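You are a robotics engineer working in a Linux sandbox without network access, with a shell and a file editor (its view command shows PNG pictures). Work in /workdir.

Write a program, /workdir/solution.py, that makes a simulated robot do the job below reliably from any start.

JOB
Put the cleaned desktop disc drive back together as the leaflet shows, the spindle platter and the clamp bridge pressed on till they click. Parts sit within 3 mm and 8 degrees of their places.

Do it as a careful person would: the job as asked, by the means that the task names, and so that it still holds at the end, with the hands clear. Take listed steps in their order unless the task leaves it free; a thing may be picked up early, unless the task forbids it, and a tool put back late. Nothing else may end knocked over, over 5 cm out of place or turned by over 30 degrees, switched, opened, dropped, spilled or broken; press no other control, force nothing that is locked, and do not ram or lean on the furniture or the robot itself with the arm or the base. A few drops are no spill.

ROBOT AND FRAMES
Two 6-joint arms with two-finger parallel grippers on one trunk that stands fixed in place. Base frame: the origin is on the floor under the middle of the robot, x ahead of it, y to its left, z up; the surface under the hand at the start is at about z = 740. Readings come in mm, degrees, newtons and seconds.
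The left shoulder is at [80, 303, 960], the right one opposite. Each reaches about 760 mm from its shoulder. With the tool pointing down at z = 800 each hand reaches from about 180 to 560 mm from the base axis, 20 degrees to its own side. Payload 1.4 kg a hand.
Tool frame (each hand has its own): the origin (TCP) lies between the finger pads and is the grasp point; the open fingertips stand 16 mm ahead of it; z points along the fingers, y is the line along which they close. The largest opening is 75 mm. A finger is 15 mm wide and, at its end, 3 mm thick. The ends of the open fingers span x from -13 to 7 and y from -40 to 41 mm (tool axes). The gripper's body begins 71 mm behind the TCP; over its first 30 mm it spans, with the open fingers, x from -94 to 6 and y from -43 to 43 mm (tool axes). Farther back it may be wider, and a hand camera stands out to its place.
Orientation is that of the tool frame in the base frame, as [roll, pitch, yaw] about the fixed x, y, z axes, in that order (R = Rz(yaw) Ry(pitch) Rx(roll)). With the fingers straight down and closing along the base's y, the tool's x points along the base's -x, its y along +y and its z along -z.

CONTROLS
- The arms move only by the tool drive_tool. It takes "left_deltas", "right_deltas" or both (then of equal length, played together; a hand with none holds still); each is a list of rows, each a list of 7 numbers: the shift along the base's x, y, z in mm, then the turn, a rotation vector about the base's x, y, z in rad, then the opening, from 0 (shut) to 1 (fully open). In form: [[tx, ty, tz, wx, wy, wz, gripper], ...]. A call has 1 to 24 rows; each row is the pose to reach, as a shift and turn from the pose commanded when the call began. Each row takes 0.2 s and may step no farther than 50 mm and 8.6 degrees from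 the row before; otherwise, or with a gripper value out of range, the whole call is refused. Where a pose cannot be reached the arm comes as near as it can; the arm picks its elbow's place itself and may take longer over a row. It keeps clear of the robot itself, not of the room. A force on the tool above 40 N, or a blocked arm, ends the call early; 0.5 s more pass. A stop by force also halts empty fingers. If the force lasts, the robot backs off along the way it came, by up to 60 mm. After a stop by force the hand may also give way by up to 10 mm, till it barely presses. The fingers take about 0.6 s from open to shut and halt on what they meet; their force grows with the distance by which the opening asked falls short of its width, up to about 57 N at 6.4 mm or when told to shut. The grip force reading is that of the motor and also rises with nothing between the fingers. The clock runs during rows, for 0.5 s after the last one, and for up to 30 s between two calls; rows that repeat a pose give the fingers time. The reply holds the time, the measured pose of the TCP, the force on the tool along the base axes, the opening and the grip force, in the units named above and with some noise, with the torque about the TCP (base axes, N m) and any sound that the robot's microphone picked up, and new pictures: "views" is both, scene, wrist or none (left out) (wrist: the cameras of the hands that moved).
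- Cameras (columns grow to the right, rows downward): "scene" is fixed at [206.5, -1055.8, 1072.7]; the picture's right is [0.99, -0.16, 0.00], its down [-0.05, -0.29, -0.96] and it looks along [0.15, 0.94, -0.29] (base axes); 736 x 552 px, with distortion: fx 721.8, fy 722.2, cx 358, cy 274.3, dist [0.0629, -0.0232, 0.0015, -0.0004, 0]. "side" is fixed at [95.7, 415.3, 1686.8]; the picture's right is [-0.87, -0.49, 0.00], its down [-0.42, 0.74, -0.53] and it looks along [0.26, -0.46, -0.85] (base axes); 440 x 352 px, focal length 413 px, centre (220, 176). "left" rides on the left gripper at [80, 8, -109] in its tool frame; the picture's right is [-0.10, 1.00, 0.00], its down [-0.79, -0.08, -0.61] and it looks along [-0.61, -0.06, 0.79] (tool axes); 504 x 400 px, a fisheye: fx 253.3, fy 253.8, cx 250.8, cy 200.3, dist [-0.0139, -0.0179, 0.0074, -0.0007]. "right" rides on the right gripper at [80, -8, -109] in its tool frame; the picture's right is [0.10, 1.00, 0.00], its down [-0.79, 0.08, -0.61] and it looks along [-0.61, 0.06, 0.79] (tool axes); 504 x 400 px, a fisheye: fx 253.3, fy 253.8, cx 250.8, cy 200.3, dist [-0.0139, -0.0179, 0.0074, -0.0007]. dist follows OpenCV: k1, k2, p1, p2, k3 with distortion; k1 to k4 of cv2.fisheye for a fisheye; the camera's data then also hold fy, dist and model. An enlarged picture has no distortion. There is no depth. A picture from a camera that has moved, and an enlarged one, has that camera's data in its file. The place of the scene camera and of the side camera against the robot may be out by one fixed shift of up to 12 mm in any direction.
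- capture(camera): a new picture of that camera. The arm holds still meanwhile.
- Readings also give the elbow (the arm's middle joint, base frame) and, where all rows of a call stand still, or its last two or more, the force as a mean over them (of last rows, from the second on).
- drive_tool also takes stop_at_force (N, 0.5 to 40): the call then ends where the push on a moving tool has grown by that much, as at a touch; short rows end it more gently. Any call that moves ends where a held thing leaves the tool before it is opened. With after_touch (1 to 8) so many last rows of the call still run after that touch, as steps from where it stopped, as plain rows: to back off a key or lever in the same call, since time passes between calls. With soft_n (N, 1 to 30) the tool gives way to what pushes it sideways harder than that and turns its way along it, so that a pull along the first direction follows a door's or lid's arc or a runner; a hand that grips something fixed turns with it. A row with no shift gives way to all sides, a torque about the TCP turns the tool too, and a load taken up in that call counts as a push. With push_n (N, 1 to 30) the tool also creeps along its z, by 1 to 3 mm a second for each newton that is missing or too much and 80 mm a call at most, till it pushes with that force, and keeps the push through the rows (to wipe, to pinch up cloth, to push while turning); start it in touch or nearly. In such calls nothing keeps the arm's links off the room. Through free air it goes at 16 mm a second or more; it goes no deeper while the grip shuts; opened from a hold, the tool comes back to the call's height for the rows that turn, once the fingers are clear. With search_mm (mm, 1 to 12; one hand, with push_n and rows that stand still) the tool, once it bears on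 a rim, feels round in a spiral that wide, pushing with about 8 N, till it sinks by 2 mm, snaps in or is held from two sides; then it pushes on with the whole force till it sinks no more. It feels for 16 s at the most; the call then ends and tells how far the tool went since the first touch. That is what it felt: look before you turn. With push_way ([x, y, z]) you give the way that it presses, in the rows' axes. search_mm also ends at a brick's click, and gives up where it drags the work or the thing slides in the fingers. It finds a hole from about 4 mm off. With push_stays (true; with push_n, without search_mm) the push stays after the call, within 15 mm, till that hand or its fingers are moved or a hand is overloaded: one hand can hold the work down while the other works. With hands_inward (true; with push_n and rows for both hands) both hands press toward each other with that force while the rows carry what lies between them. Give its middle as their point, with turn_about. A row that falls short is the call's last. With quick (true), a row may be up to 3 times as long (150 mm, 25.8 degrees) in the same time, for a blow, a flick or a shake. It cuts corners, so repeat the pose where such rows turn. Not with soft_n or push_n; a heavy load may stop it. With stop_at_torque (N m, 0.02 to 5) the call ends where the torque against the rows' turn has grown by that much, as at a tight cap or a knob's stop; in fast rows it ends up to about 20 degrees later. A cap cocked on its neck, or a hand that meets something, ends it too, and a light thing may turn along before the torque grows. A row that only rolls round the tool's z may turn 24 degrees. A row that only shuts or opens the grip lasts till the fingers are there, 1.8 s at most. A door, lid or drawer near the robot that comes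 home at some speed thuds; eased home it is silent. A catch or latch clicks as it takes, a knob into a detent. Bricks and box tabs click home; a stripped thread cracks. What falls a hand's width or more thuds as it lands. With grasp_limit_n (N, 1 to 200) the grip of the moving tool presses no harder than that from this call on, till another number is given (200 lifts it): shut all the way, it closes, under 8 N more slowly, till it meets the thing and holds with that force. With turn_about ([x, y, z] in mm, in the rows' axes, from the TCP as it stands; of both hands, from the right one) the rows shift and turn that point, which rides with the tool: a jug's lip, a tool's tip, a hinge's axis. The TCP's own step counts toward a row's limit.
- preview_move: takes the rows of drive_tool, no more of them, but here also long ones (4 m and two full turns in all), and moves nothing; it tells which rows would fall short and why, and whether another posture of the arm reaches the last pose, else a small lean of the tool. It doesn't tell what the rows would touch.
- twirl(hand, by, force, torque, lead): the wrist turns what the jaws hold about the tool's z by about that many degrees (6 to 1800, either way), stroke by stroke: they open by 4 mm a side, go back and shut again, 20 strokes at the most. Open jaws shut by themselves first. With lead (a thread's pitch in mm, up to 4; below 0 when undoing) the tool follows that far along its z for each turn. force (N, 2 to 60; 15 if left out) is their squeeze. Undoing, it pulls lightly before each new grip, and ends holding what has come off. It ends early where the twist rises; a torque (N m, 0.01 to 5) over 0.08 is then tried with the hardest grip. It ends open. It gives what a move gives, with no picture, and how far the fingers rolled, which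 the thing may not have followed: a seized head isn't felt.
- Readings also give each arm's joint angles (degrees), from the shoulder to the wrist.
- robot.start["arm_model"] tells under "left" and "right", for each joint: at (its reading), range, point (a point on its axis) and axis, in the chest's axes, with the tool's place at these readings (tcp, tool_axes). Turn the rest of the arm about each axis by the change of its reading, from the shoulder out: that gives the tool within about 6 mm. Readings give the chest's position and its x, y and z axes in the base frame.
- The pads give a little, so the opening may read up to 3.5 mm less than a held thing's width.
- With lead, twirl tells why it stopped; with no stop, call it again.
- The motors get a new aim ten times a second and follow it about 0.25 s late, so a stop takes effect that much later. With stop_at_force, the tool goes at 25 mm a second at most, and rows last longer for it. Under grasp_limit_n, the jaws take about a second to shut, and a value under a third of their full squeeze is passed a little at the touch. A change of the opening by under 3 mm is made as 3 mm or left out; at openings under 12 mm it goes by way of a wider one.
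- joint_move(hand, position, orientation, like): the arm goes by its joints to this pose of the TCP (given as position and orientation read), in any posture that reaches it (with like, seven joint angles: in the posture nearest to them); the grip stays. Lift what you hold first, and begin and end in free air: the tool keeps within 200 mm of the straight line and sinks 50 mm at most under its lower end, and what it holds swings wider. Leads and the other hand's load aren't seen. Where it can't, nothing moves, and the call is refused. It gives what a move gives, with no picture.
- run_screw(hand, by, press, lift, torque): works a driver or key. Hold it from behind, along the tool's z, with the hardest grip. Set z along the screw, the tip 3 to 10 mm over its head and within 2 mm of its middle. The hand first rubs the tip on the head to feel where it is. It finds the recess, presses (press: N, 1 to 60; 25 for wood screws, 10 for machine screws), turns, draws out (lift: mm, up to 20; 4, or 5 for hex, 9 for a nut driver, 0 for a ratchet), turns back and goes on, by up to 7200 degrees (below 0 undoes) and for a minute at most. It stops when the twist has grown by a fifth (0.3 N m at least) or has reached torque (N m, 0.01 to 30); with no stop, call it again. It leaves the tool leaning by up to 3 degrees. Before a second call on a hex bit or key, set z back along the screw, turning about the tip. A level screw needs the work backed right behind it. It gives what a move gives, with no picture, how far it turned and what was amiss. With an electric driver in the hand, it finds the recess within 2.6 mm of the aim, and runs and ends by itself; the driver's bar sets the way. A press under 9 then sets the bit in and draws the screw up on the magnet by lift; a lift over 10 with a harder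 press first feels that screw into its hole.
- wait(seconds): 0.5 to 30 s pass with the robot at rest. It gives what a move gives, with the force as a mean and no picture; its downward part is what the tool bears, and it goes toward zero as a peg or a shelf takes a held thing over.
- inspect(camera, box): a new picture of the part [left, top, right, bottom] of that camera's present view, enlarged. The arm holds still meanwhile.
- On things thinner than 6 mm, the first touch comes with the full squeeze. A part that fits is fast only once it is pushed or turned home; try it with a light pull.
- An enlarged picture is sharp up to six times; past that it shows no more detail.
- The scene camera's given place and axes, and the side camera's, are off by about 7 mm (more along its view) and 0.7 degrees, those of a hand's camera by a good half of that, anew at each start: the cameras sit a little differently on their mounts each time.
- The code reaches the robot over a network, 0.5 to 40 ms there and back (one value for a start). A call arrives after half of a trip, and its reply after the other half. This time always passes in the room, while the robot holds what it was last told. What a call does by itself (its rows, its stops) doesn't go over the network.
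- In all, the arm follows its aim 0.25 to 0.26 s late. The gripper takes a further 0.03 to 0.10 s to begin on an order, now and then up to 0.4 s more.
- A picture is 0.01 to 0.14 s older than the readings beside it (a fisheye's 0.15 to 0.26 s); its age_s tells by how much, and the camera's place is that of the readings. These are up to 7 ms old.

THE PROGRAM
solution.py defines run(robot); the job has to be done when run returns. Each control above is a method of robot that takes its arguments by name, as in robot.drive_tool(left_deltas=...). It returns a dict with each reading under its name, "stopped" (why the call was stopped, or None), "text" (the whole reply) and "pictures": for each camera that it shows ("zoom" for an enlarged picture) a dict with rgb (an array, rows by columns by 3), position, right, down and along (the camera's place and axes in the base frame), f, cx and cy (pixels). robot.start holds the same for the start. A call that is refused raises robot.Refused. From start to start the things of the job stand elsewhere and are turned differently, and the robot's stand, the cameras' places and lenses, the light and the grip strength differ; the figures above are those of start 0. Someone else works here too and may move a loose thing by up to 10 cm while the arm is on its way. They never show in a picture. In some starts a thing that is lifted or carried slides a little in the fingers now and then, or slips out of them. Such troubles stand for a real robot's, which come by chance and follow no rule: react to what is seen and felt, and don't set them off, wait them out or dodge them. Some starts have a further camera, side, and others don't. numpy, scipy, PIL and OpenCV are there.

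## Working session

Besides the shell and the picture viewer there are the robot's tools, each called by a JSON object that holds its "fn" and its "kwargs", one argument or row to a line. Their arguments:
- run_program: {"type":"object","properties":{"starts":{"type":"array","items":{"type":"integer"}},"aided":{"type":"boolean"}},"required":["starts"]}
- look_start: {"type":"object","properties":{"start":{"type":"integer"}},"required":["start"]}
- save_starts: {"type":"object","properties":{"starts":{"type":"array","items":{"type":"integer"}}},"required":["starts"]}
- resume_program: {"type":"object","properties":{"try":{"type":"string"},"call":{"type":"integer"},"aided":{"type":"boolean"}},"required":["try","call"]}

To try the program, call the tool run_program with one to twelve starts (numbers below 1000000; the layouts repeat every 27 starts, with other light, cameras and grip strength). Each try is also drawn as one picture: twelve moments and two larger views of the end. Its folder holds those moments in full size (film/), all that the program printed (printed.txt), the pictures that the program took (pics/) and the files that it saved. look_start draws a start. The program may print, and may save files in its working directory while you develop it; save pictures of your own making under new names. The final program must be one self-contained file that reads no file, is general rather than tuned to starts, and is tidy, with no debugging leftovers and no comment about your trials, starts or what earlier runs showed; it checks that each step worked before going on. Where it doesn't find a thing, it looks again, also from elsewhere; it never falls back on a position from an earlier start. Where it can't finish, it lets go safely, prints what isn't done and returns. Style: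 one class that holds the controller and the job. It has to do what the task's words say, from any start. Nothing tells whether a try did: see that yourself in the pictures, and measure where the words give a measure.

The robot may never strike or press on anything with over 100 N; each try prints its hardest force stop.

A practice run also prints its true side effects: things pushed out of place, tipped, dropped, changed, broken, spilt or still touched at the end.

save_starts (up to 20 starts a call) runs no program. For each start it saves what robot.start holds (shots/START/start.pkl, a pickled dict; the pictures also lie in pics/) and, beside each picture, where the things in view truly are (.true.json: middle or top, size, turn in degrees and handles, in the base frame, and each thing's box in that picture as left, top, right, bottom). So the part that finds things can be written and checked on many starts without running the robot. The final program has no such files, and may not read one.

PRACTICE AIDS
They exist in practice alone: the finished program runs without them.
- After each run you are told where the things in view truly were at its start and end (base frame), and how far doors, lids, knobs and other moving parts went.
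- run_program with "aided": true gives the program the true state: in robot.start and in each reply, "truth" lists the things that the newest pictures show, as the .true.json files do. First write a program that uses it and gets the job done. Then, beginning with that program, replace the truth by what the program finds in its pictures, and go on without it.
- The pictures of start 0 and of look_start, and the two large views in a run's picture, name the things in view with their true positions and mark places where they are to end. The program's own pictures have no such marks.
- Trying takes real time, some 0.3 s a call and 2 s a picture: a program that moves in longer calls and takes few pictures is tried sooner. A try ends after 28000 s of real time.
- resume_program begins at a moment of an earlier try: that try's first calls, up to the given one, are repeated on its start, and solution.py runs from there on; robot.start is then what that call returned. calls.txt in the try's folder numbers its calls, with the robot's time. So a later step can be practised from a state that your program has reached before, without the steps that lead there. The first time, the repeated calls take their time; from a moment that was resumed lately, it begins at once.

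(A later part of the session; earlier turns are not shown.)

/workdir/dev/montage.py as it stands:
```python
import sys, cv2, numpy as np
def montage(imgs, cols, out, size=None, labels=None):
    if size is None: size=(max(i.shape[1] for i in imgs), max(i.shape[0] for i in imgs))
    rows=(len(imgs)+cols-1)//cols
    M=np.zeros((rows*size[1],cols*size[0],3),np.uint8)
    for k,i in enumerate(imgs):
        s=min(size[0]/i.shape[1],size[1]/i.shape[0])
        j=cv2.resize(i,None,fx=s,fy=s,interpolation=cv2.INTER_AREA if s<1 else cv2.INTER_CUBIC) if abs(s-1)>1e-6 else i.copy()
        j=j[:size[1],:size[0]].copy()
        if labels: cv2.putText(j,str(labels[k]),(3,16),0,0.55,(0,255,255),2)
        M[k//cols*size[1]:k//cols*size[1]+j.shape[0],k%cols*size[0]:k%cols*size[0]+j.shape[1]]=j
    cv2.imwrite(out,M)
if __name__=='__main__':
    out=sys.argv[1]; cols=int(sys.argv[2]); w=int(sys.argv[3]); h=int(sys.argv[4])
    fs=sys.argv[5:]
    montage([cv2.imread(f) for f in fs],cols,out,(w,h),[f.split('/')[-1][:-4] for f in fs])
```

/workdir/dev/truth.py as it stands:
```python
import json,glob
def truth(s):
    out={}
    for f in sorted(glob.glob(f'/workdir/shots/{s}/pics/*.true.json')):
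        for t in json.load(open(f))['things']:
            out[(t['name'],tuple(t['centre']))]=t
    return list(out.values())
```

```bash
cd /workdir; python3 - <<'E'
import sys
sys.path.insert(0,'dev')
from truth import truth
import collections
sizes=collections.defaultdict(collections.Counter)
sh={'drive chassis':'CH','controller board':'bd','rubber damper':'d','motor deck':'DK','laser pickup':'lp','large gear':'gL','small gear':'gS','medium gear':'gM','disc loader':'LD','clamp disc':'cd','spindle platter':'sp','clamp bridge':'BR','antistatic pad':'pad'}
order=list(sh)
other=collections.Counter()
for s in range(30):
    T=truth(s)
    for t in T:
        if t['name'] not in sh: other[t['name']]+=1
    T=[t for t in T if t['name'] in sh]
    T.sort(key=lambda t:order.index(t['name']) if t['name'] in order else 99)
    if s>4: print(s,' '.join(f"{sh.get(t['name'],t['name'])}({t['centre'][0]:.0f},{t['centre'][1]:.0f}"+(f",{t['yaw']:.0f})" if t['name'] in('drive chassis','controller board','motor deck','laser pickup','disc loader','clamp bridge','antistatic pad') else ')') for t in T))
    for t in T: sizes[t['name']][(tuple(t['size']),tuple(t['foot_top_z']),t['tilt'])]+=1
for k,v in sizes.items(): print(k,dict(v))
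print(other)
E
cat > solution.py <<'E'
import numpy as np
def run(robot):
    print(robot.start.keys())
    print([a for a in dir(robot) if not a.startswith('_')])
    import time
    t=time.time()
    for box in ([100,120,230,230],[60,190,190,300],[160,170,290,280],[190,80,320,190],[30,120,160,230],[90,220,220,330],[210,130,340,240]):
        r=robot.inspect(camera='scene',box=box)
        print(r['text'], {k:(v.shape if k=='rgb' else v) for k,v in r['pictures']['zoom'].items()})
    for box in ([350,255,500,365],[180,305,340,425],[110,375,240,470],[300,230,390,290],[190,455,260,505],[430,240,480,275],[525,200,570,235]):
        r=robot.inspect(camera='scene',box=box)
    print(time.time()-t)
E
```

```text
5 CH(486,135,94) bd(498,-215,-90) d(428,-235) d(391,14) d(243,182) d(299,97) DK(503,-107,-24) lp(496,-349,13) gL(391,-335) gS(246,-79) gM(333,-211) LD(421,304,-96) cd(337,-10) sp(277,-26) BR(403,475,-24) pad(527,-85,-101)
6 CH(482,-40,-97) bd(553,-331,-88) d(653,-182) d(686,-234) d(412,-215) d(769,-236) DK(468,-479,-162) lp(335,-180,90) gL(672,-8) gS(502,-184) gM(379,-319) LD(571,147,-72) cd(343,-51) sp(687,-417) BR(664,284,-3) pad(553,-331,-88)
7 CH(532,-9,171) bd(414,-244,-61) d(293,-141) d(435,-447) d(271,-98) d(640,-333) DK(405,-358,-166) lp(309,-371,3) gL(400,-19) gS(384,-75) gM(315,-89) LD(425,204,-78) cd(274,215) sp(463,-148) BR(603,351,-6) pad(429,205,-78)
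8 CH(298,176,1) bd(469,-81,-62) d(422,-6) d(406,152) d(471,-171) d(603,-74) DK(322,-251,84) gL(299,-73) gS(593,62) gM(547,198) LD(351,389,-76) cd(382,605) sp(504,100) BR(418,542,-2) pad(354,390,-76)
9 CH(469,102,-82) bd(645,-193,-72) d(629,65) d(633,-271) d(637,28) d(332,-175) DK(389,-70,136) lp(348,-243,-90) gL(561,242) gS(547,-251) gM(528,-183) LD(416,298,-90) cd(311,95) sp(438,-198) BR(483,479,27) pad(420,298,-90)
10 CH(557,-45,1) bd(704,-209,-87) d(377,-257) d(533,-381) d(472,-271) d(528,-291) DK(432,-353,-76) lp(444,-329,144) gL(687,38) gS(488,-233) gM(361,-45) LD(502,185,-83) cd(368,162) sp(391,-183) BR(547,366,21) pad(547,366,-69)
11 CH(622,77,-100) bd(671,-299,-102) d(656,-75) d(381,-24) d(525,-273) d(384,-247) DK(496,-221,53) lp(629,-379,70) gL(534,-73) gS(432,-346) gM(470,-43) LD(578,265,-98) cd(478,117) sp(422,15) BR(580,399,-13) pad(582,265,-98)
12 CH(503,-100,-92) bd(627,-314,-93) d(464,-401) d(623,-190) d(618,-240) d(313,-371) DK(507,-274,106) lp(384,-538,-40) gL(350,-299) gS(567,-502) gM(287,-196) LD(352,93,178) cd(373,-37) sp(365,-442) BR(438,275,-8) pad(493,100,-90)
13 CH(654,-20,-169) bd(622,-357,-100) d(569,-245) d(527,-352) d(487,-406) d(510,-486) DK(480,-208,168) lp(556,-403,77) gL(467,-98) gS(574,-203) gM(605,-434) LD(435,61,170) cd(465,241) sp(395,-424) BR(513,314,5) pad(643,-235,-90)
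14 CH(442,163,13) bd(566,-127,-125) d(595,144) d(582,-198) d(403,-113) d(487,-111) DK(370,-221,14) lp(573,74,-67) gL(302,91) gS(353,16) gM(427,-35) LD(523,368,-99) cd(387,544) sp(274,-16) BR(447,484,1)
15 CH(571,39,-84) bd(548,-268,-63) d(497,163) d(450,9) d(380,-354) d(720,-159) DK(579,-141,-88) lp(577,-388,107) gL(391,125) gS(413,42) gM(427,-171) LD(629,239,-85) cd(461,231) sp(625,-327) BR(545,405,-11)
16 CH(401,225,6) bd(464,-150,-96) d(326,25) d(451,25) d(509,-271) d(332,86) DK(359,-65,6) lp(253,81,122) gL(308,-162) gS(336,-281) gM(573,-187) LD(430,408,-87) cd(546,209) sp(501,-84) BR(443,556,-30)
17 CH(593,71,-102) bd(476,-304,-66) d(658,-305) d(580,-229) d(538,-266) d(382,-17) DK(478,-118,61) lp(391,-252,146) gL(436,9) gS(646,-215) gM(390,-402) LD(589,272,-89) cd(360,76) sp(349,-125) BR(447,404,21) pad(480,-93,-64)
18 CH(560,-84,-111) bd(697,-388,-54) d(424,-233) d(359,-148) d(448,-459) d(543,-353) DK(426,-351,84) lp(369,-535,120) gL(355,-82) gS(407,-455) gM(499,-227) LD(497,116,-87) cd(416,-112) sp(526,-547) BR(519,264,36) pad(519,264,-54)
19 CH(443,174,-91) bd(589,-149,-61) d(555,196) d(392,49) d(694,-197) d(279,-43) DK(558,-3,-47) lp(416,-110,97) gL(288,245) gS(537,-229) gM(346,-289) LD(427,350,-77) cd(590,334) sp(300,-137) BR(530,475,0) pad(431,351,-77)
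20 CH(495,79,-83) bd(562,-227,-105) d(648,58) d(286,-330) d(290,-235) d(391,-394) DK(420,-267,113) lp(676,-231,-16) gL(362,-140) gS(468,-375) gM(358,91) LD(534,247,-92) cd(307,377) sp(318,-75) BR(435,430,-1) pad(543,-135,-90)
21 CH(454,-10,94) bd(550,-380,-126) d(464,-364) d(313,-369) d(573,-79) d(618,-262) DK(416,-259,-36) lp(467,-439,-93) gL(549,-157) gS(560,-480) gM(314,-46) LD(546,171,-83) cd(619,-100) sp(409,-450) BR(471,293,-7) pad(471,293,-97)
22 CH(468,136,87) bd(516,-214,-96) d(370,-136) d(603,-74) d(633,-67) d(299,139) DK(387,-239,-100) lp(637,-284,24) gL(305,247) gS(393,-30) gM(434,-67) LD(498,302,-95) cd(310,406) sp(343,-52) BR(514,466,11) pad(502,302,-95)
23 CH(346,173,-94) bd(576,-174,-91) d(287,-71) d(349,37) d(421,-213) d(360,-141) DK(521,-43,-82) lp(298,22,123) gL(521,99) gS(399,-129) gM(690,-172) LD(482,346,-94) cd(502,206) sp(290,-286) BR(459,515,19)
24 CH(353,172,96) bd(595,-201,-87) d(293,-225) d(504,120) d(530,86) d(290,-80) DK(543,-52,6) lp(486,-241,-67) gL(369,-122) gS(436,-221) gM(659,-149) LD(536,360,-101) cd(522,179) sp(410,21) BR(580,517,-8)
25 CH(515,-62,23) bd(516,-409,-91) d(375,-143) d(284,-30) d(416,-380) d(479,-355) DK(492,-267,-94) lp(509,-536,-48) gL(325,-345) gS(352,-85) gM(358,-33) LD(473,135,-90) cd(331,27) sp(318,-409) BR(560,284,-34) pad(477,135,-90)
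26 CH(461,25,100) bd(538,-316,-99) d(259,-220) d(343,24) d(307,-63) d(306,-488) DK(461,-198,-156) lp(422,-310,94) gL(359,-201) gS(323,-360) gM(576,-162) LD(456,215,-87) cd(251,47) sp(524,-100) BR(526,359,-18) pad(493,-185,-90)
27 CH(431,-151,79) bd(616,-402,-82) d(494,-271) d(366,-303) d(464,-381) d(500,-430) DK(611,-218,-176) lp(511,-492,56) gL(365,-463) gS(335,-559) gM(654,-317) LD(478,84,-70) cd(300,-9) sp(317,-280) BR(507,283,-36) pad(482,86,-70)
28 CH(585,-37,173) bd(475,-360,-107) d(465,-58) d(450,-288) d(495,-465) d(611,-176) DK(514,-496,107) lp(425,-188,105) gL(392,-4) gS(387,-481) gM(348,-207) LD(552,180,-89) cd(429,163) sp(744,-285) BR(451,320,-18) pad(451,320,-108)
29 CH(517,-28,-1) bd(618,-300,-82) d(290,-219) d(444,-290) d(357,-270) d(655,-246) DK(316,-34,83) lp(399,-201,-74) gL(329,-453) gS(493,-321) gM(468,-159) LD(465,193,-80) cd(310,60) sp(532,-467) BR(481,372,-13) pad(469,193,-80)
drive chassis {((146.0, 170.0, 44.0), (740.0, 784.0), 0): 30}
controller board {((54.0, 60.0, 8.0), (749.0, 757.0), 0): 30}
rubber damper {((13.0, 12.0, 9.0), (740.0, 749.0), 0): 119, ((13.0, 12.0, 9.0), (740.0, 749.0), 1): 1}
motor deck {((96.0, 102.0, 16.0), (740.0, 768.0), 6): 2, ((96.0, 102.0, 16.0), (740.0, 767.0), 7): 2, ((96.0, 102.0, 16.0), (740.0, 756.0), 0): 12, ((96.0, 102.0, 16.0), (740.0, 777.0), 10): 1, ((96.0, 102.0, 16.0), (740.0, 772.0), 7): 1, ((96.0, 102.0, 16.0), (740.0, 772.0), 6): 1, ((96.0, 102.0, 16.0), (740.0, 765.0), 5): 1, ((96.0, 102.0, 16.0), (750.0, 766.0), 0): 7, ((96.0, 102.0, 16.0), (740.0, 772.0), 10): 1, ((96.0, 102.0, 16.0), (740.0, 768.0), 5): 1, ((96.0, 102.0, 16.0), (740.0, 772.0), 9): 1}
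laser pickup {((44.0, 22.0, 10.0), (740.0, 749.0), 0): 29}
large gear {((36.0, 36.0, 15.0), (740.0, 755.0), 0): 30}
small gear {((20.0, 20.0, 15.0), (740.0, 755.0), 0): 30}
medium gear {((28.0, 28.0, 15.0), (740.0, 755.0), 0): 30}
disc loader {((128.0, 170.0, 19.0), (747.0, 766.0), 0): 28, ((128.0, 170.0, 19.0), (733.0, 759.0), 2): 2}
clamp disc {((33.0, 33.0, 12.0), (740.0, 752.0), 0): 30}
spindle platter {((28.0, 27.0, 11.0), (740.0, 751.0), 0): 30}
clamp bridge {((146.0, 40.0, 8.0), (749.0, 757.0), 0): 30}
antistatic pad {((28.0, 90.0, 9.0), (740.0, 749.0), 0): 5, ((34.0, 40.0, 9.0), (740.0, 749.0), 0): 3, ((56.0, 70.0, 10.0), (740.0, 750.0), 0): 6, ((96.0, 110.0, 14.0), (740.0, 754.0), 0): 10}
Counter({'flat return box left lid wing': 6, 'flat return box lid flap': 1})
```

{"fn": "run_program", "kwargs": {
  "starts": [4],
  "aided": true
}}

```text
start 4: the program ran to its end; ended at 0 s after 14 calls; force stops 0; side effects: none; picture: runs/004_start4/film.png
truly, at the start (base frame, mm): drive chassis middle [423.0, 60.0, 762.0], turned 121.0 degrees; controller board middle [556.0, -219.0, 753.0], turned -112.0 degrees; rubber damper middle [397.0, 306.0, 744.0], turned 60.0 degrees; rubber damper middle [656.0, -299.0, 744.0], turned -87.0 degrees; rubber damper middle [646.0, 142.0, 744.0], turned -144.0 degrees; rubber damper middle [350.0, -222.0, 744.0], turned 103.0 degrees; motor deck middle [627.0, 34.0, 748.0], turned 141.0 degrees; laser pickup middle [475.0, -94.0, 745.0], turned -123.0 degrees; large gear middle [440.0, -222.0, 747.0], turned -14.0 degrees; small gear middle [678.0, -76.0, 747.0], turned -124.0 degrees; medium gear middle [353.0, -129.0, 747.0], turned -52.0 degrees; disc loader middle [537.0, 305.0, 756.0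], turned -102.0 degrees; clamp disc middle [421.0, 452.0, 746.0], turned -97.0 degrees; spindle platter middle [423.0, -327.0, 745.0], turned 92.0 degrees; clamp bridge middle [546.0, 439.0, 753.0], turned -3.0 degrees; flat return box left lid wing middle [411.0, -647.0, 741.0], turned to 0.0 degrees (shut 90.0, open 0.0)
truly, at the end (base frame, mm): drive chassis middle [423.0, 60.0, 762.0], turned 121.0 degrees; controller board middle [556.0, -219.0, 753.0], turned -112.0 degrees; rubber damper middle [397.0, 306.0, 744.0], turned 60.0 degrees; rubber damper middle [656.0, -299.0, 744.0], turned -87.0 degrees; rubber damper middle [646.0, 142.0, 744.0], turned -144.0 degrees; rubber damper middle [350.0, -222.0, 744.0], turned 103.0 degrees; motor deck middle [627.0, 34.0, 748.0], turned 141.0 degrees; laser pickup middle [475.0, -94.0, 745.0], turned -123.0 degrees; large gear middle [440.0, -222.0, 747.0], turned -14.0 degrees; small gear middle [678.0, -76.0, 747.0], turned -124.0 degrees; medium gear middle [353.0, -129.0, 747.0], turned -52.0 degrees; disc loader middle [537.0, 305.0, 756.0], turned -102.0 degrees; clamp disc middle [421.0, 452.0, 746.0], turned -97.0 degrees; spindle platter middle [423.0, -327.0, 745.0], turned 92.0 degrees; clamp bridge middle [546.0, 439.0, 753.0], turned -3.0 degrees; flat return box left lid wing middle [411.0, -647.0, 741.0], turned to 0.0 degrees (shut 90.0, open 0.0)
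truly, parts that move: flat return box left lid wing turns from 90 (shut) to 0 (open) degrees: 0 at the start, 0 to 0 on the way, 0 at the end
 'left_wrist_force', 'left_ft_torque', 'left_grip_width', 'left_grasp_force', 'left_joint angles', 'left_elbow', 'right_position', 'right_orientation', 'right_wrist_force', 'right_ft_torque', 'right_grip_width', 'right_grasp_force', 'right_joint angles', 'right_elbow', 'chest position', 'chest axes', 'truth', 'pictures', 'arm_model'])
['Refused', 'start']
5.03 times; it has an f, cx and cy of its own {'position': array([  34. ,  658.4, 1432.9]), 'right': array([-0.7322, -0.6811,  0.    ]), 'down': array([-0.4445,  0.4779, -0.7576]), 'along': array([ 0.516 , -0.5547, -0.6527]), 'f': 3123.6, 'cx': 1329.6, 'cy': 771.2, 'age_s': 0.034, 'rgb': (550, 736, 3)}
5.03 times; it has an f, cx and cy of its own {'position': array([  34. ,  658.4, 1432.9]), 'right': array([-0.7322, -0.6811,  0.    ]), 'down': array([-0.4445,  0.4779, -0.7576]), 'along': array([ 0.516 , -0.5547, -0.6527]), 'f': 3125.9, 'cx': 1527.9, 'cy': 422.1, 'age_s': 0.03, 'rgb': (550, 736, 3)}
5.02 times; it has an f, cx and cy of its own {'position': array([  34. ,  658.4, 1432.9]), 'right': array([-0.7322, -0.6811,  0.    ]), 'down': array([-0.4445,  0.4779, -0.7576]), 'along': array([ 0.516 , -0.5547, -0.6527]), 'f': 3116.7, 'cx': 1031.3, 'cy': 521.9, 'age_s': 0.027, 'rgb': (550, 736, 3)}
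5.03 times; it has an f, cx and cy of its own {'position': array([  34. ,  658.4, 1432.9]), 'right': array([-0.7322, -0.6811,  0.    ]), 'down': array([-0.4445,  0.4779, -0.7576]), 'along': array([ 0.516 , -0.5547, -0.6527]), 'f': 3128.2, 'cx': 883.7, 'cy': 972.8, 'age_s': 0.024, 'rgb': (550, 736, 3)}
5.05 times; it has an f, cx and cy of its own {'position': array([  34. ,  658.4, 1432.9]), 'right': array([-0.7322, -0.6811,  0.    ]), 'down': array([-0.4445,  0.4779, -0.7576]), 'along': array([ 0.516 , -0.5547, -0.6527]), 'f': 3135.2, 'cx': 1677.3, 'cy': 771.6, 'age_s': 0.02, 'rgb': (550, 736, 3)}
5.02 times; it has an f, cx and cy of its own {'position': array([  34. ,  658.4, 1432.9]), 'right': array([-0.7322, -0.6811,  0.    ]), 'down': array([-0.4445,  0.4779, -0.7576]), 'along': array([ 0.516 , -0.5547, -0.6527]), 'f': 3121.3, 'cx': 1378.7, 'cy': 271.8, 'age_s': 0.017, 'rgb': (550, 736, 3)}
5.02 times; it has an f, cx and cy of its own {'position': array([  34. ,  658.4, 1432.9]), 'right': array([-0.7322, -0.6811,  0.    ]), 'down': array([-0.4445,  0.4779, -0.7576]), 'along': array([ 0.516 , -0.5547, -0.6527]), 'f': 3119.0, 'cx': 783.0, 'cy': 722.1, 'age_s': 0.023, 'rgb': (550, 736, 3)}
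8.849480867385864
```

```bash
cd /workdir; ls runs/004_start4 runs/004_start4/pics; cat runs/004_start4/calls.txt; python3 dev/montage.py view/a.png 3 660 494 runs/004_start4/pics/00[1-7]_zoom.png;  python3 dev/montage.py view/b.png 3 660 494 runs/004_start4/pics/00[89]_zoom.png runs/004_start4/pics/01*_zoom.png
```

```text
runs/004_start4:
calls.txt
film
film.png
pics
printed.txt
solution.py

runs/004_start4/pics:
000_left.json
000_left.png
000_right.json
000_right.png
000_scene.json
000_scene.png
000_side.json
000_side.png
001_zoom.json
001_zoom.png
002_zoom.json
002_zoom.png
003_zoom.json
003_zoom.png
004_zoom.json
004_zoom.png
005_zoom.json
005_zoom.png
006_zoom.json
006_zoom.png
007_zoom.json
007_zoom.png
008_zoom.json
008_zoom.png
009_zoom.json
009_zoom.png
010_zoom.json
010_zoom.png
011_zoom.json
011_zoom.png
012_zoom.json
012_zoom.png
013_zoom.json
013_zoom.png
014_zoom.json
014_zoom.png
1 0.1 s inspect
2 0.1 s inspect
3 0.1 s inspect
4 0.1 s inspect
5 0.2 s inspect
6 0.2 s inspect
7 0.2 s inspect
8 0.3 s inspect
9 0.3 s inspect
10 0.3 s inspect
11 0.4 s inspect
12 0.4 s inspect
13 0.5 s inspect
14 0.5 s inspect
```

View /workdir/view/a.png

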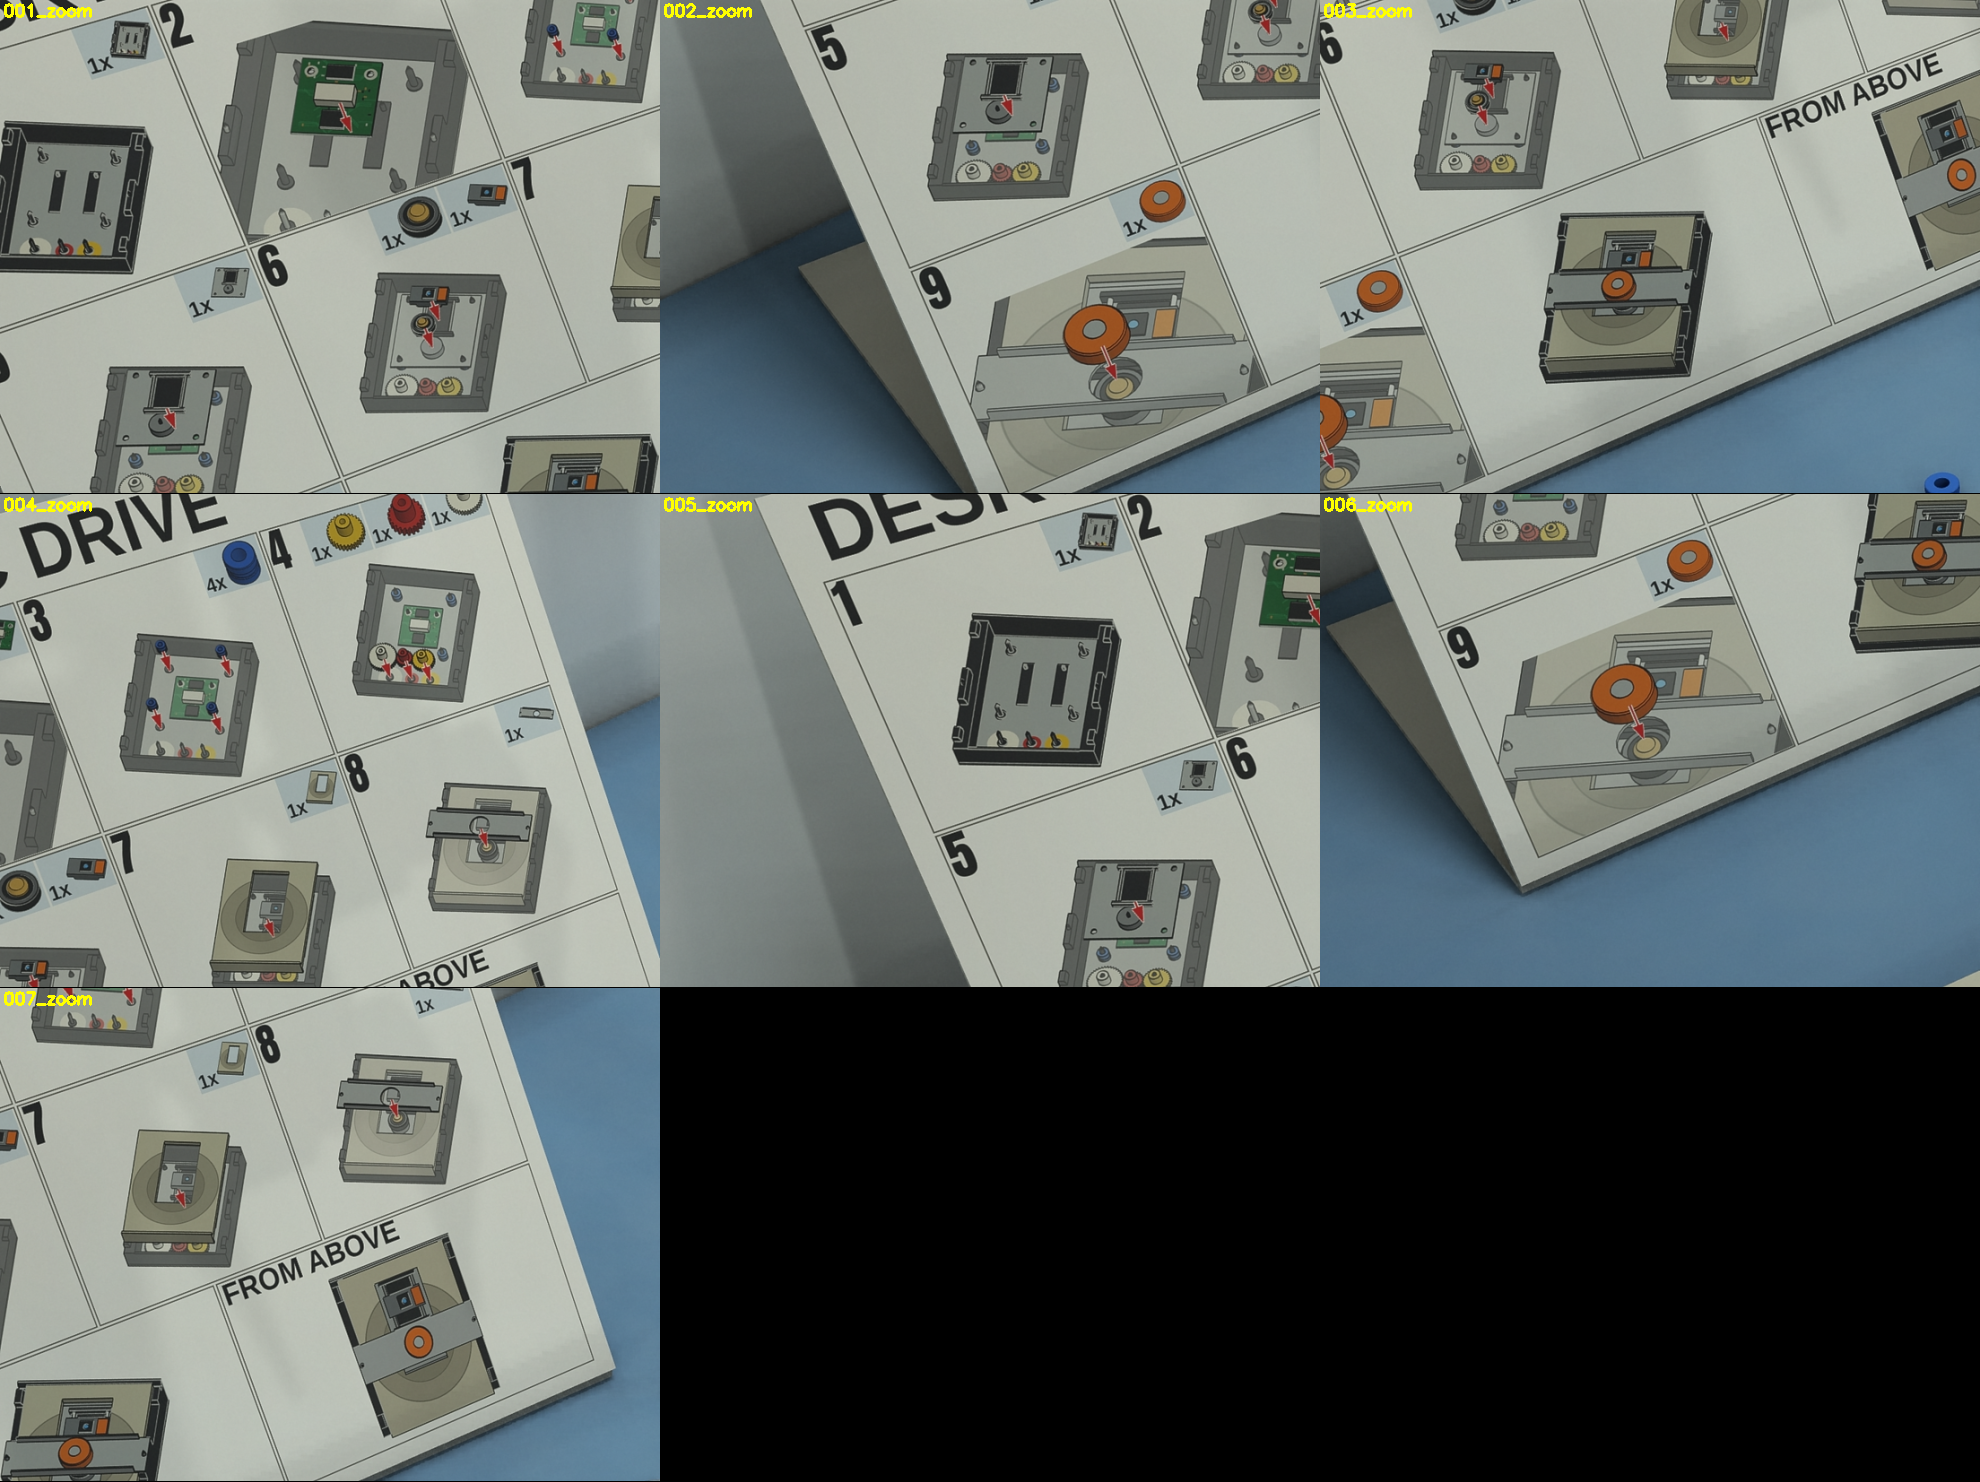

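View /workdir/view/b.png

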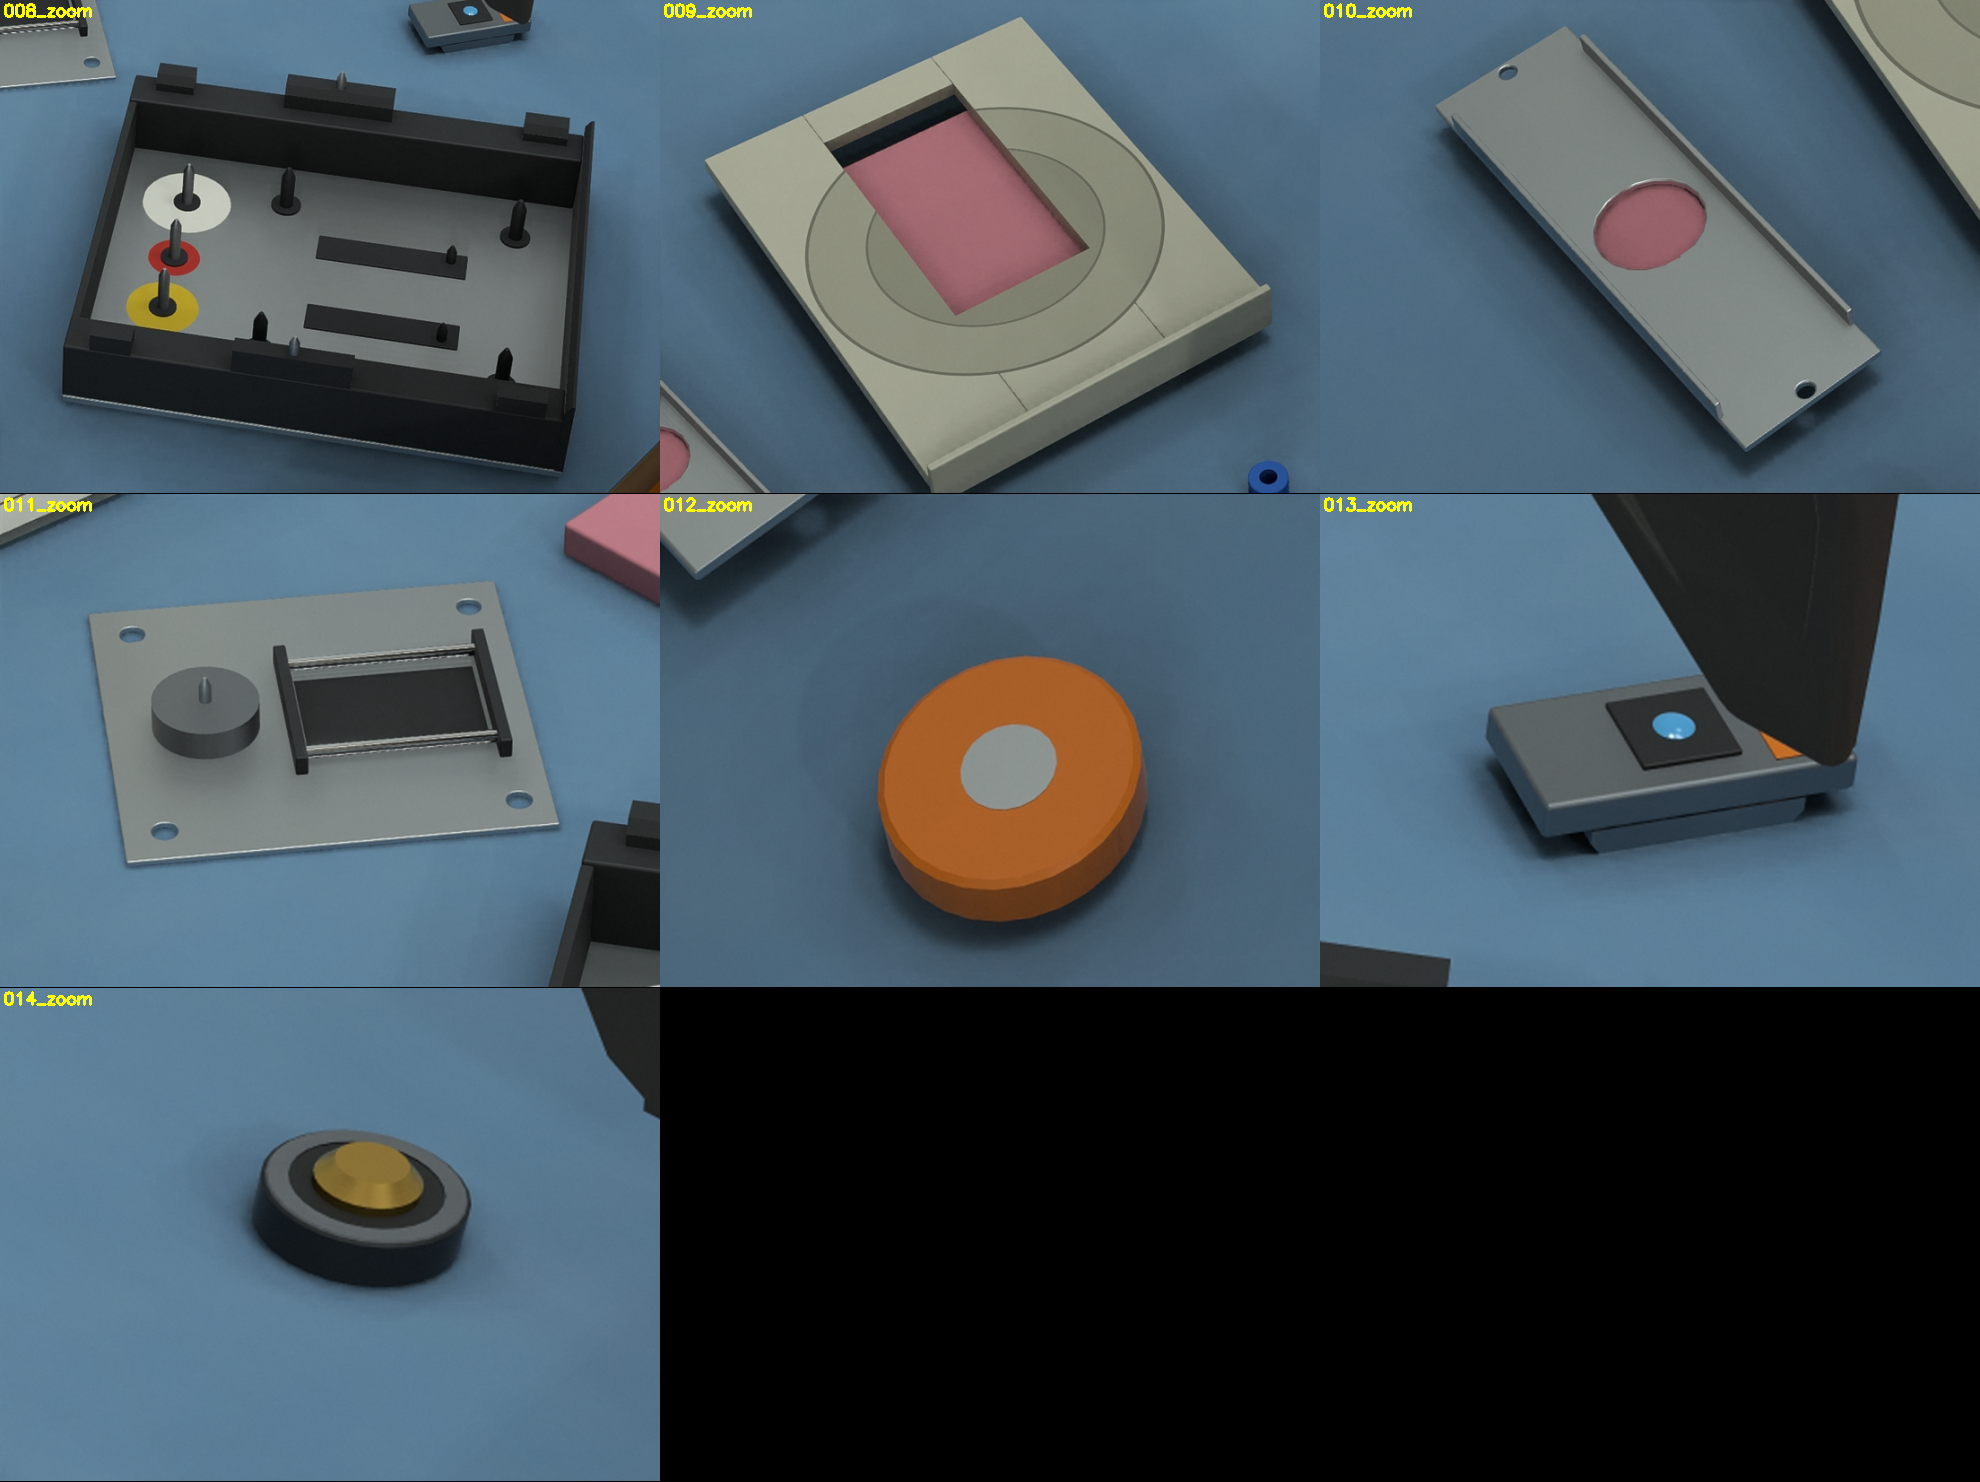

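```bash
cd /workdir
cat > dev/kin.py <<'E'
import numpy as np, pickle
from scipy.spatial.transform import Rotation as Rot
def rv(v): return Rot.from_rotvec(v).as_matrix()
class Kin:
    def __init__(s,m,chest=(0,0,960)):
        idx=[0,1,3,4,5,6]
        s.at=np.radians(np.array(m['at'])[idx]); s.rng=np.radians(np.array(m['range'])[idx])
        s.pt=np.array(m['point'])[idx]+chest; s.ax=np.array(m['axis'])[idx]; s.ax/=np.linalg.norm(s.ax,axis=1)[:,None]
        s.p=np.array(m['tcp'])+chest; s.R=Rot.from_matrix(np.array(m['tool_axes']).T).as_matrix()
    def fk(s,q,jac=False):
        R=np.eye(3); t=np.zeros(3); P=[];A=[]
        for i in range(6):
            P.append(R@s.pt[i]+t); A.append(R@s.ax[i])
            Q=rv(s.ax[i]*(q[i]-s.at[i]))
            t=t+R@(s.pt[i]-Q@s.pt[i]); R=R@Q
        p=R@s.p+t; Rt=R@s.R
        if not jac: return p,Rt
        P=np.array(P);A=np.array(A)
        return p,Rt,np.vstack([np.cross(A,p-P).T,A.T]),P
    def ik(s,p,R,q=None):
        q=s.at.copy() if q is None else q.copy()
        for it in range(80):
            p0,R0,J,_=s.fk(q,True)
            e=np.r_[p-p0,200*Rot.from_matrix(R@R0.T).as_rotvec()]
            if np.linalg.norm(e)<0.05: break
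            J=J*np.array([1,1,1,200,200,200])[:,None]
            dq=J.T@np.linalg.solve(J@J.T+25*np.eye(6),e)
            q=np.clip(q+dq*min(1,0.3/np.abs(dq).max()),s.rng[:,0],s.rng[:,1])
        return q,np.linalg.norm(e)
def load(s=0):
    d=pickle.load(open(f'/workdir/shots/{s}/start.pkl','rb'))
    return {h:Kin(d['arm_model'][h]) for h in ('left','right')}
E
python3 - <<'E'
import sys; sys.path.insert(0,'dev')
from kin import *
from truth import truth
np.set_printoptions(precision=1,suppress=True,linewidth=150)
K=load()['right']
R0=np.diag([-1.,1,-1])
for z in (755,790,850,900):
  for tilt in (-20,-10,0,10,20,30,40,50,60):
    R=rv([0,-np.radians(tilt),0])@R0
    ok=[];q=None
    for r in range(100,800,10):
        q,e=K.ik(np.array([60+r,-300,z]),R,q)
        if e<0.5: ok.append((r,np.degrees(q)))
    if ok and (z in(755,850)) : print(z,tilt,ok[0][0],ok[-1][0],ok[0][1],ok[-1][1])
    elif ok: print(z,tilt,ok[0][0],ok[-1][0])
sh={'drive chassis':'CH','controller board':'bd','rubber damper':'d','motor deck':'DK','laser pickup':'lp','large gear':'gL','small gear':'gS','medium gear':'gM','disc loader':'LD','clamp disc':'cd','spindle platter':'sp','clamp bridge':'BR'}
for s in range(27):
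    o=[]
    for t in truth(s):
        if t['name'] in sh:
            x,y,_=t['centre']; dl=np.hypot(x-60,y-300); dr=np.hypot(x-60,y+300)
            if t['name']=='drive chassis': o.insert(0,f"CH L{dl:.0f} R{dr:.0f} |")
            elif min(dl,dr)>510: o.append(f"{sh[t['name']]}{min(dl,dr):.0f}")
    print(s,*o)
E
```

```text
755 -20 100 400 [  0.   24.6 147.4  28.   90.    0. ] [ 0.  76.9 39.2 83.9 90.   0. ]
755 -10 100 450 [  0.   14.3 156.1  19.5  90.    0. ] [ 0.  84.6 19.3 86.  90.   0. ]
755 0 100 490 [  0.    3.6 164.9  11.5  90.    0. ] [ 0.  82.6 20.9 76.5 90.   0. ]
755 10 100 530 [  0.   -8.4 173.7   4.7  90.    0. ] [ 0.  79.5 26.3 64.2 90.   0. ]
755 20 140 570 [  0.   -7.2 174.5  -7.4  90.    0. ] [ 0.  77.6 30.9 51.5 90.   0. ]
755 30 190 610 [  0.    1.4 173.5 -24.9  90.    0. ] [ 0.  77.5 33.5 39.  90.   0. ]
755 40 230 650 [  0.   12.5 174.  -46.5  90.    0. ] [ 0.  80.  32.6 27.5 90.   0. ]
755 50 260 690 [  0.   28.4 174.8 -73.2  90.    0. ] [ 0.  87.2 23.4 19.4 90.   0. ]
755 60 320 720 [  0.   41.3 166.3 -87.6  90.    0. ] [ 0.  93.4 17.4  9.2 90.   0. ]
790 -20 100 390
790 -10 100 440
790 0 100 480
790 10 100 520
790 20 110 570
790 30 170 610
790 40 220 650
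790 50 260 690
790 60 300 720
850 -20 100 370 [  0.    2.4 141.6  56.   90.    0. ] [ 0.  58.2 54.4 87.5 90.   0. ]
850 -10 100 420 [  0.   -9.6 147.4  52.2  90.    0. ] [ 0.  61.9 43.  85.  90.   0. ]
850 0 100 470 [  0.  -22.6 153.1  49.5  90.    0. ] [ 0.  67.2 30.2 82.6 90.   0. ]
850 10 100 510 [ -0.  -37.  158.4  48.5  90.   -0. ] [ 0.  65.8 32.1 72.2 90.   0. ]
850 20 100 560 [  0.  -53.3 163.2  50.1  90.    0. ] [ 0.  73.8 16.9 69.3 90.   0. ]
850 30 100 600 [  0.  -72.1 167.   55.1  90.    0. ] [ 0.  69.5 28.  52.5 90.   0. ]
850 40 120 640 [  0.  -83.5 170.6  53.   90.    0. ] [ 0.  69.5 32.1 38.5 90.   0. ]
850 50 210 680 [  0.  -49.2 174.9   4.3  90.    0. ] [ 0.  72.6 31.3 26.1 90.   0. ]
850 60 280 720 [  0.  -15.9 174.2 -38.3  90.    0. ] [ 0.  83.4 16.3 20.3 90.   0. ]
900 -20 100 330
900 -10 100 390
900 0 100 450
900 10 100 500
900 20 100 540
900 30 100 590
900 40 100 630
900 50 140 670
900 60 190 710
0 CH L584 R400 | bd565 DK557 gM594
1 CH L624 R587 | d565 sp684
2 CH L563 R532 | bd558 d597
3 CH L463 R551 | d566 gL528 sp588
4 CH L435 R511 | d596 d607 DK626 gS657
5 CH L457 R609 |
6 CH L542 R496 | d605 d629 d712 gL678 LD533 sp638 BR604
7 CH L564 R554 | d581 BR545
8 CH L268 R532 | d588 gS584
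9 CH L454 R573 | bd595 d616 d574 d638
10 CH L605 R559 | bd650 gL680
11 CH L605 R677 | bd611 d637 lp574 gL526 LD519 BR529
12 CH L597 R486 | bd567 d574 d561 gS546
13 CH L675 R657 | bd565 d512 gS523 gM561
14 CH L406 R600 | bd535 d557 d532 lp561
15 CH L574 R613 | d675 DK543 lp524 LD572 sp566
16 CH L349 R626 | gM525
17 CH L580 R649 | d598 d525 gS592 LD530
18 CH L630 R545 | bd643 sp527
19 CH L403 R609 | bd550 d642 DK580 cd531
20 CH L488 R577 | d636 lp620
21 CH L501 R489 | d559 d559 gS531 cd594
22 CH L440 R597 | d588 d619 lp577
23 CH L313 R553 | bd531 DK528 gM643
24 CH L320 R556 | bd544 d516 DK543 gM618 BR563
25 CH L581 R513 |
26 CH L486 R516 | gM534
```

```bash
cd /workdir; cat > dev/camerr.py <<'E'
import pickle,json,numpy as np,sys
from scipy.optimize import least_squares
from scipy.spatial.transform import Rotation as Rot
np.set_printoptions(precision=1,suppress=True,linewidth=150)
def proj(c,P,R,t):
    X=(P-t)@R
    x=X[:,0]/X[:,2];y=X[:,1]/X[:,2]
    if c.get('model')=='fisheye':
        r=np.hypot(X[:,0],X[:,1]);th=np.arctan2(r,X[:,2]);k=c['dist']
        d=th*(1+k[0]*th**2+k[1]*th**4+k[2]*th**6+k[3]*th**8)
        x=X[:,0]/r*d;y=X[:,1]/r*d
    elif c.get('model')=='radial':
        k=c['dist'];r2=x*x+y*y;g=1+k[0]*r2+k[1]*r2*r2
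        x,y=x*g+2*k[2]*x*y+k[3]*(r2+2*x*x),y*g+k[2]*(r2+2*y*y)+2*k[3]*x*y
    return np.c_[c['f']*x+c['cx'],c.get('fy',c['f'])*y+c['cy']]
for s in list(range(12))+[27,28]:
    d=pickle.load(open(f'shots/{s}/start.pkl','rb'))
    o=f'{s}: '
    for n in ('scene','right','left'):
        c=d['pictures'][n]
        T=[t for t in json.load(open(f'shots/{s}/pics/000_{n}.true.json'))['things'] if t['name'] in('rubber damper','small gear','medium gear','large gear','clamp disc','spindle platter','laser pickup','controller board')]
        T=[t for t in T if t['box'][0]>1 and t['box'][2]<c['rgb'].shape[1]-2]
        if len(T)<6: continue
        P=np.array([t['centre'] for t in T]);u=np.array([[(t['box'][0]+t['box'][2])/2,(t['box'][1]+t['box'][3])/2] for t in T])
        R=np.c_[c['right'],c['down'],c['along']]
        r=least_squares(lambda x:(proj(c,P,Rot.from_rotvec(x[:3]).as_matrix()@R,c['position']+x[3:])-u).ravel(),np.zeros(6))
        o+=f"{n} rot{np.degrees(r.x[:3])} t{r.x[3:]} rms{np.sqrt(np.mean(r.fun**2)):.1f} | "
    print(o)
E
python3 dev/camerr.py
python3 - <<'E'
import sys; sys.path.insert(0,'/workdir/dev')
from truth import truth
import numpy as np
def outline(t):
    a=np.radians(t['yaw']);R=np.array([[np.cos(a),-np.sin(a)],[np.sin(a),np.cos(a)]]);w,h=t['size'][:2]
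    if t['name'] in('rubber damper','small gear','medium gear','large gear','clamp disc','spindle platter'):
        u=np.linspace(0,2*np.pi,24);P=np.c_[np.cos(u),np.sin(u)]*w/2
    else:
        u=np.linspace(-.5,.5,15);P=np.r_[np.c_[u*w,u*0+h/2],np.c_[u*w,u*0-h/2],np.c_[u*0+w/2,u*h],np.c_[u*0-w/2,u*h]]
    return P@R.T+t['centre'][:2]
def sd(t,P):
    a=np.radians(t['yaw']);R=np.array([[np.cos(a),-np.sin(a)],[np.sin(a),np.cos(a)]]);w,h=t['size'][:2]
    Q=(P-t['centre'][:2])@R
    if t['name'] in('rubber damper','small gear','medium gear','large gear','clamp disc','spindle platter'): return np.linalg.norm(Q,axis=1)-w/2
    q=np.abs(Q)-[w/2,h/2]; return np.linalg.norm(np.maximum(q,0),axis=1)+np.minimum(q.max(1),0)
for s in range(27):
    T=[t for t in truth(s) if 'size' in t and t['name']!='antistatic pad' and 'box lid' not in t['name']]
    o=[]
    for i,a in enumerate(T):
        for b in T[:i]:
            d=min(sd(a,outline(b)).min(),sd(b,outline(a)).min())
            if d<16: o.append(f"{a['name'].split()[-1]}-{b['name'].split()[-1]}:{d:.0f}")
    dk=[t for t in T if t['name']=='motor deck'][0]; ld=[t for t in T if t['name']=='disc loader'][0]
    print(s,'deck',dk['foot_top_z'],dk['tilt'],'loader',ld['tilt'],*o)
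E
```

```text
0 deck [740.0, 768.0] 6 loader 0
1 deck [740.0, 767.0] 7 loader 0 deck-damper:-19
2 deck [740.0, 756.0] 0 loader 0
3 deck [740.0, 756.0] 0 loader 0
4 deck [740.0, 756.0] 0 loader 0
5 deck [740.0, 777.0] 10 loader 0 deck-board:15
6 deck [740.0, 756.0] 0 loader 0
7 deck [740.0, 756.0] 0 loader 0
8 deck [740.0, 772.0] 7 loader 0
9 deck [740.0, 756.0] 0 loader 0
10 deck [740.0, 772.0] 6 loader 0 pickup-deck:-38
11 deck [740.0, 765.0] 5 loader 0 deck-damper:-3
12 deck [750.0, 766.0] 0 loader 2
13 deck [740.0, 756.0] 0 loader 2
14 deck [740.0, 756.0] 0 loader 0
15 deck [750.0, 766.0] 0 loader 0
16 deck [740.0, 772.0] 10 loader 0
17 deck [750.0, 766.0] 0 loader 0
18 deck [740.0, 756.0] 0 loader 0
19 deck [750.0, 766.0] 0 loader 0
20 deck [740.0, 756.0] 0 loader 0
21 deck [740.0, 768.0] 5 loader 0
22 deck [740.0, 756.0] 0 loader 0
23 deck [740.0, 772.0] 9 loader 0
24 deck [750.0, 766.0] 0 loader 0
25 deck [750.0, 766.0] 0 loader 0
26 deck [750.0, 766.0] 0 loader 0Traceback (most recent call last):
  File "/workdir/dev/camerr.py", line 22, in <module>
    T=[t for t in T if t['box'][0]>1 and t['box'][2]<c['rgb'].shape[1]-2]
                       ~^^^^^^^
KeyError: 'box'
```

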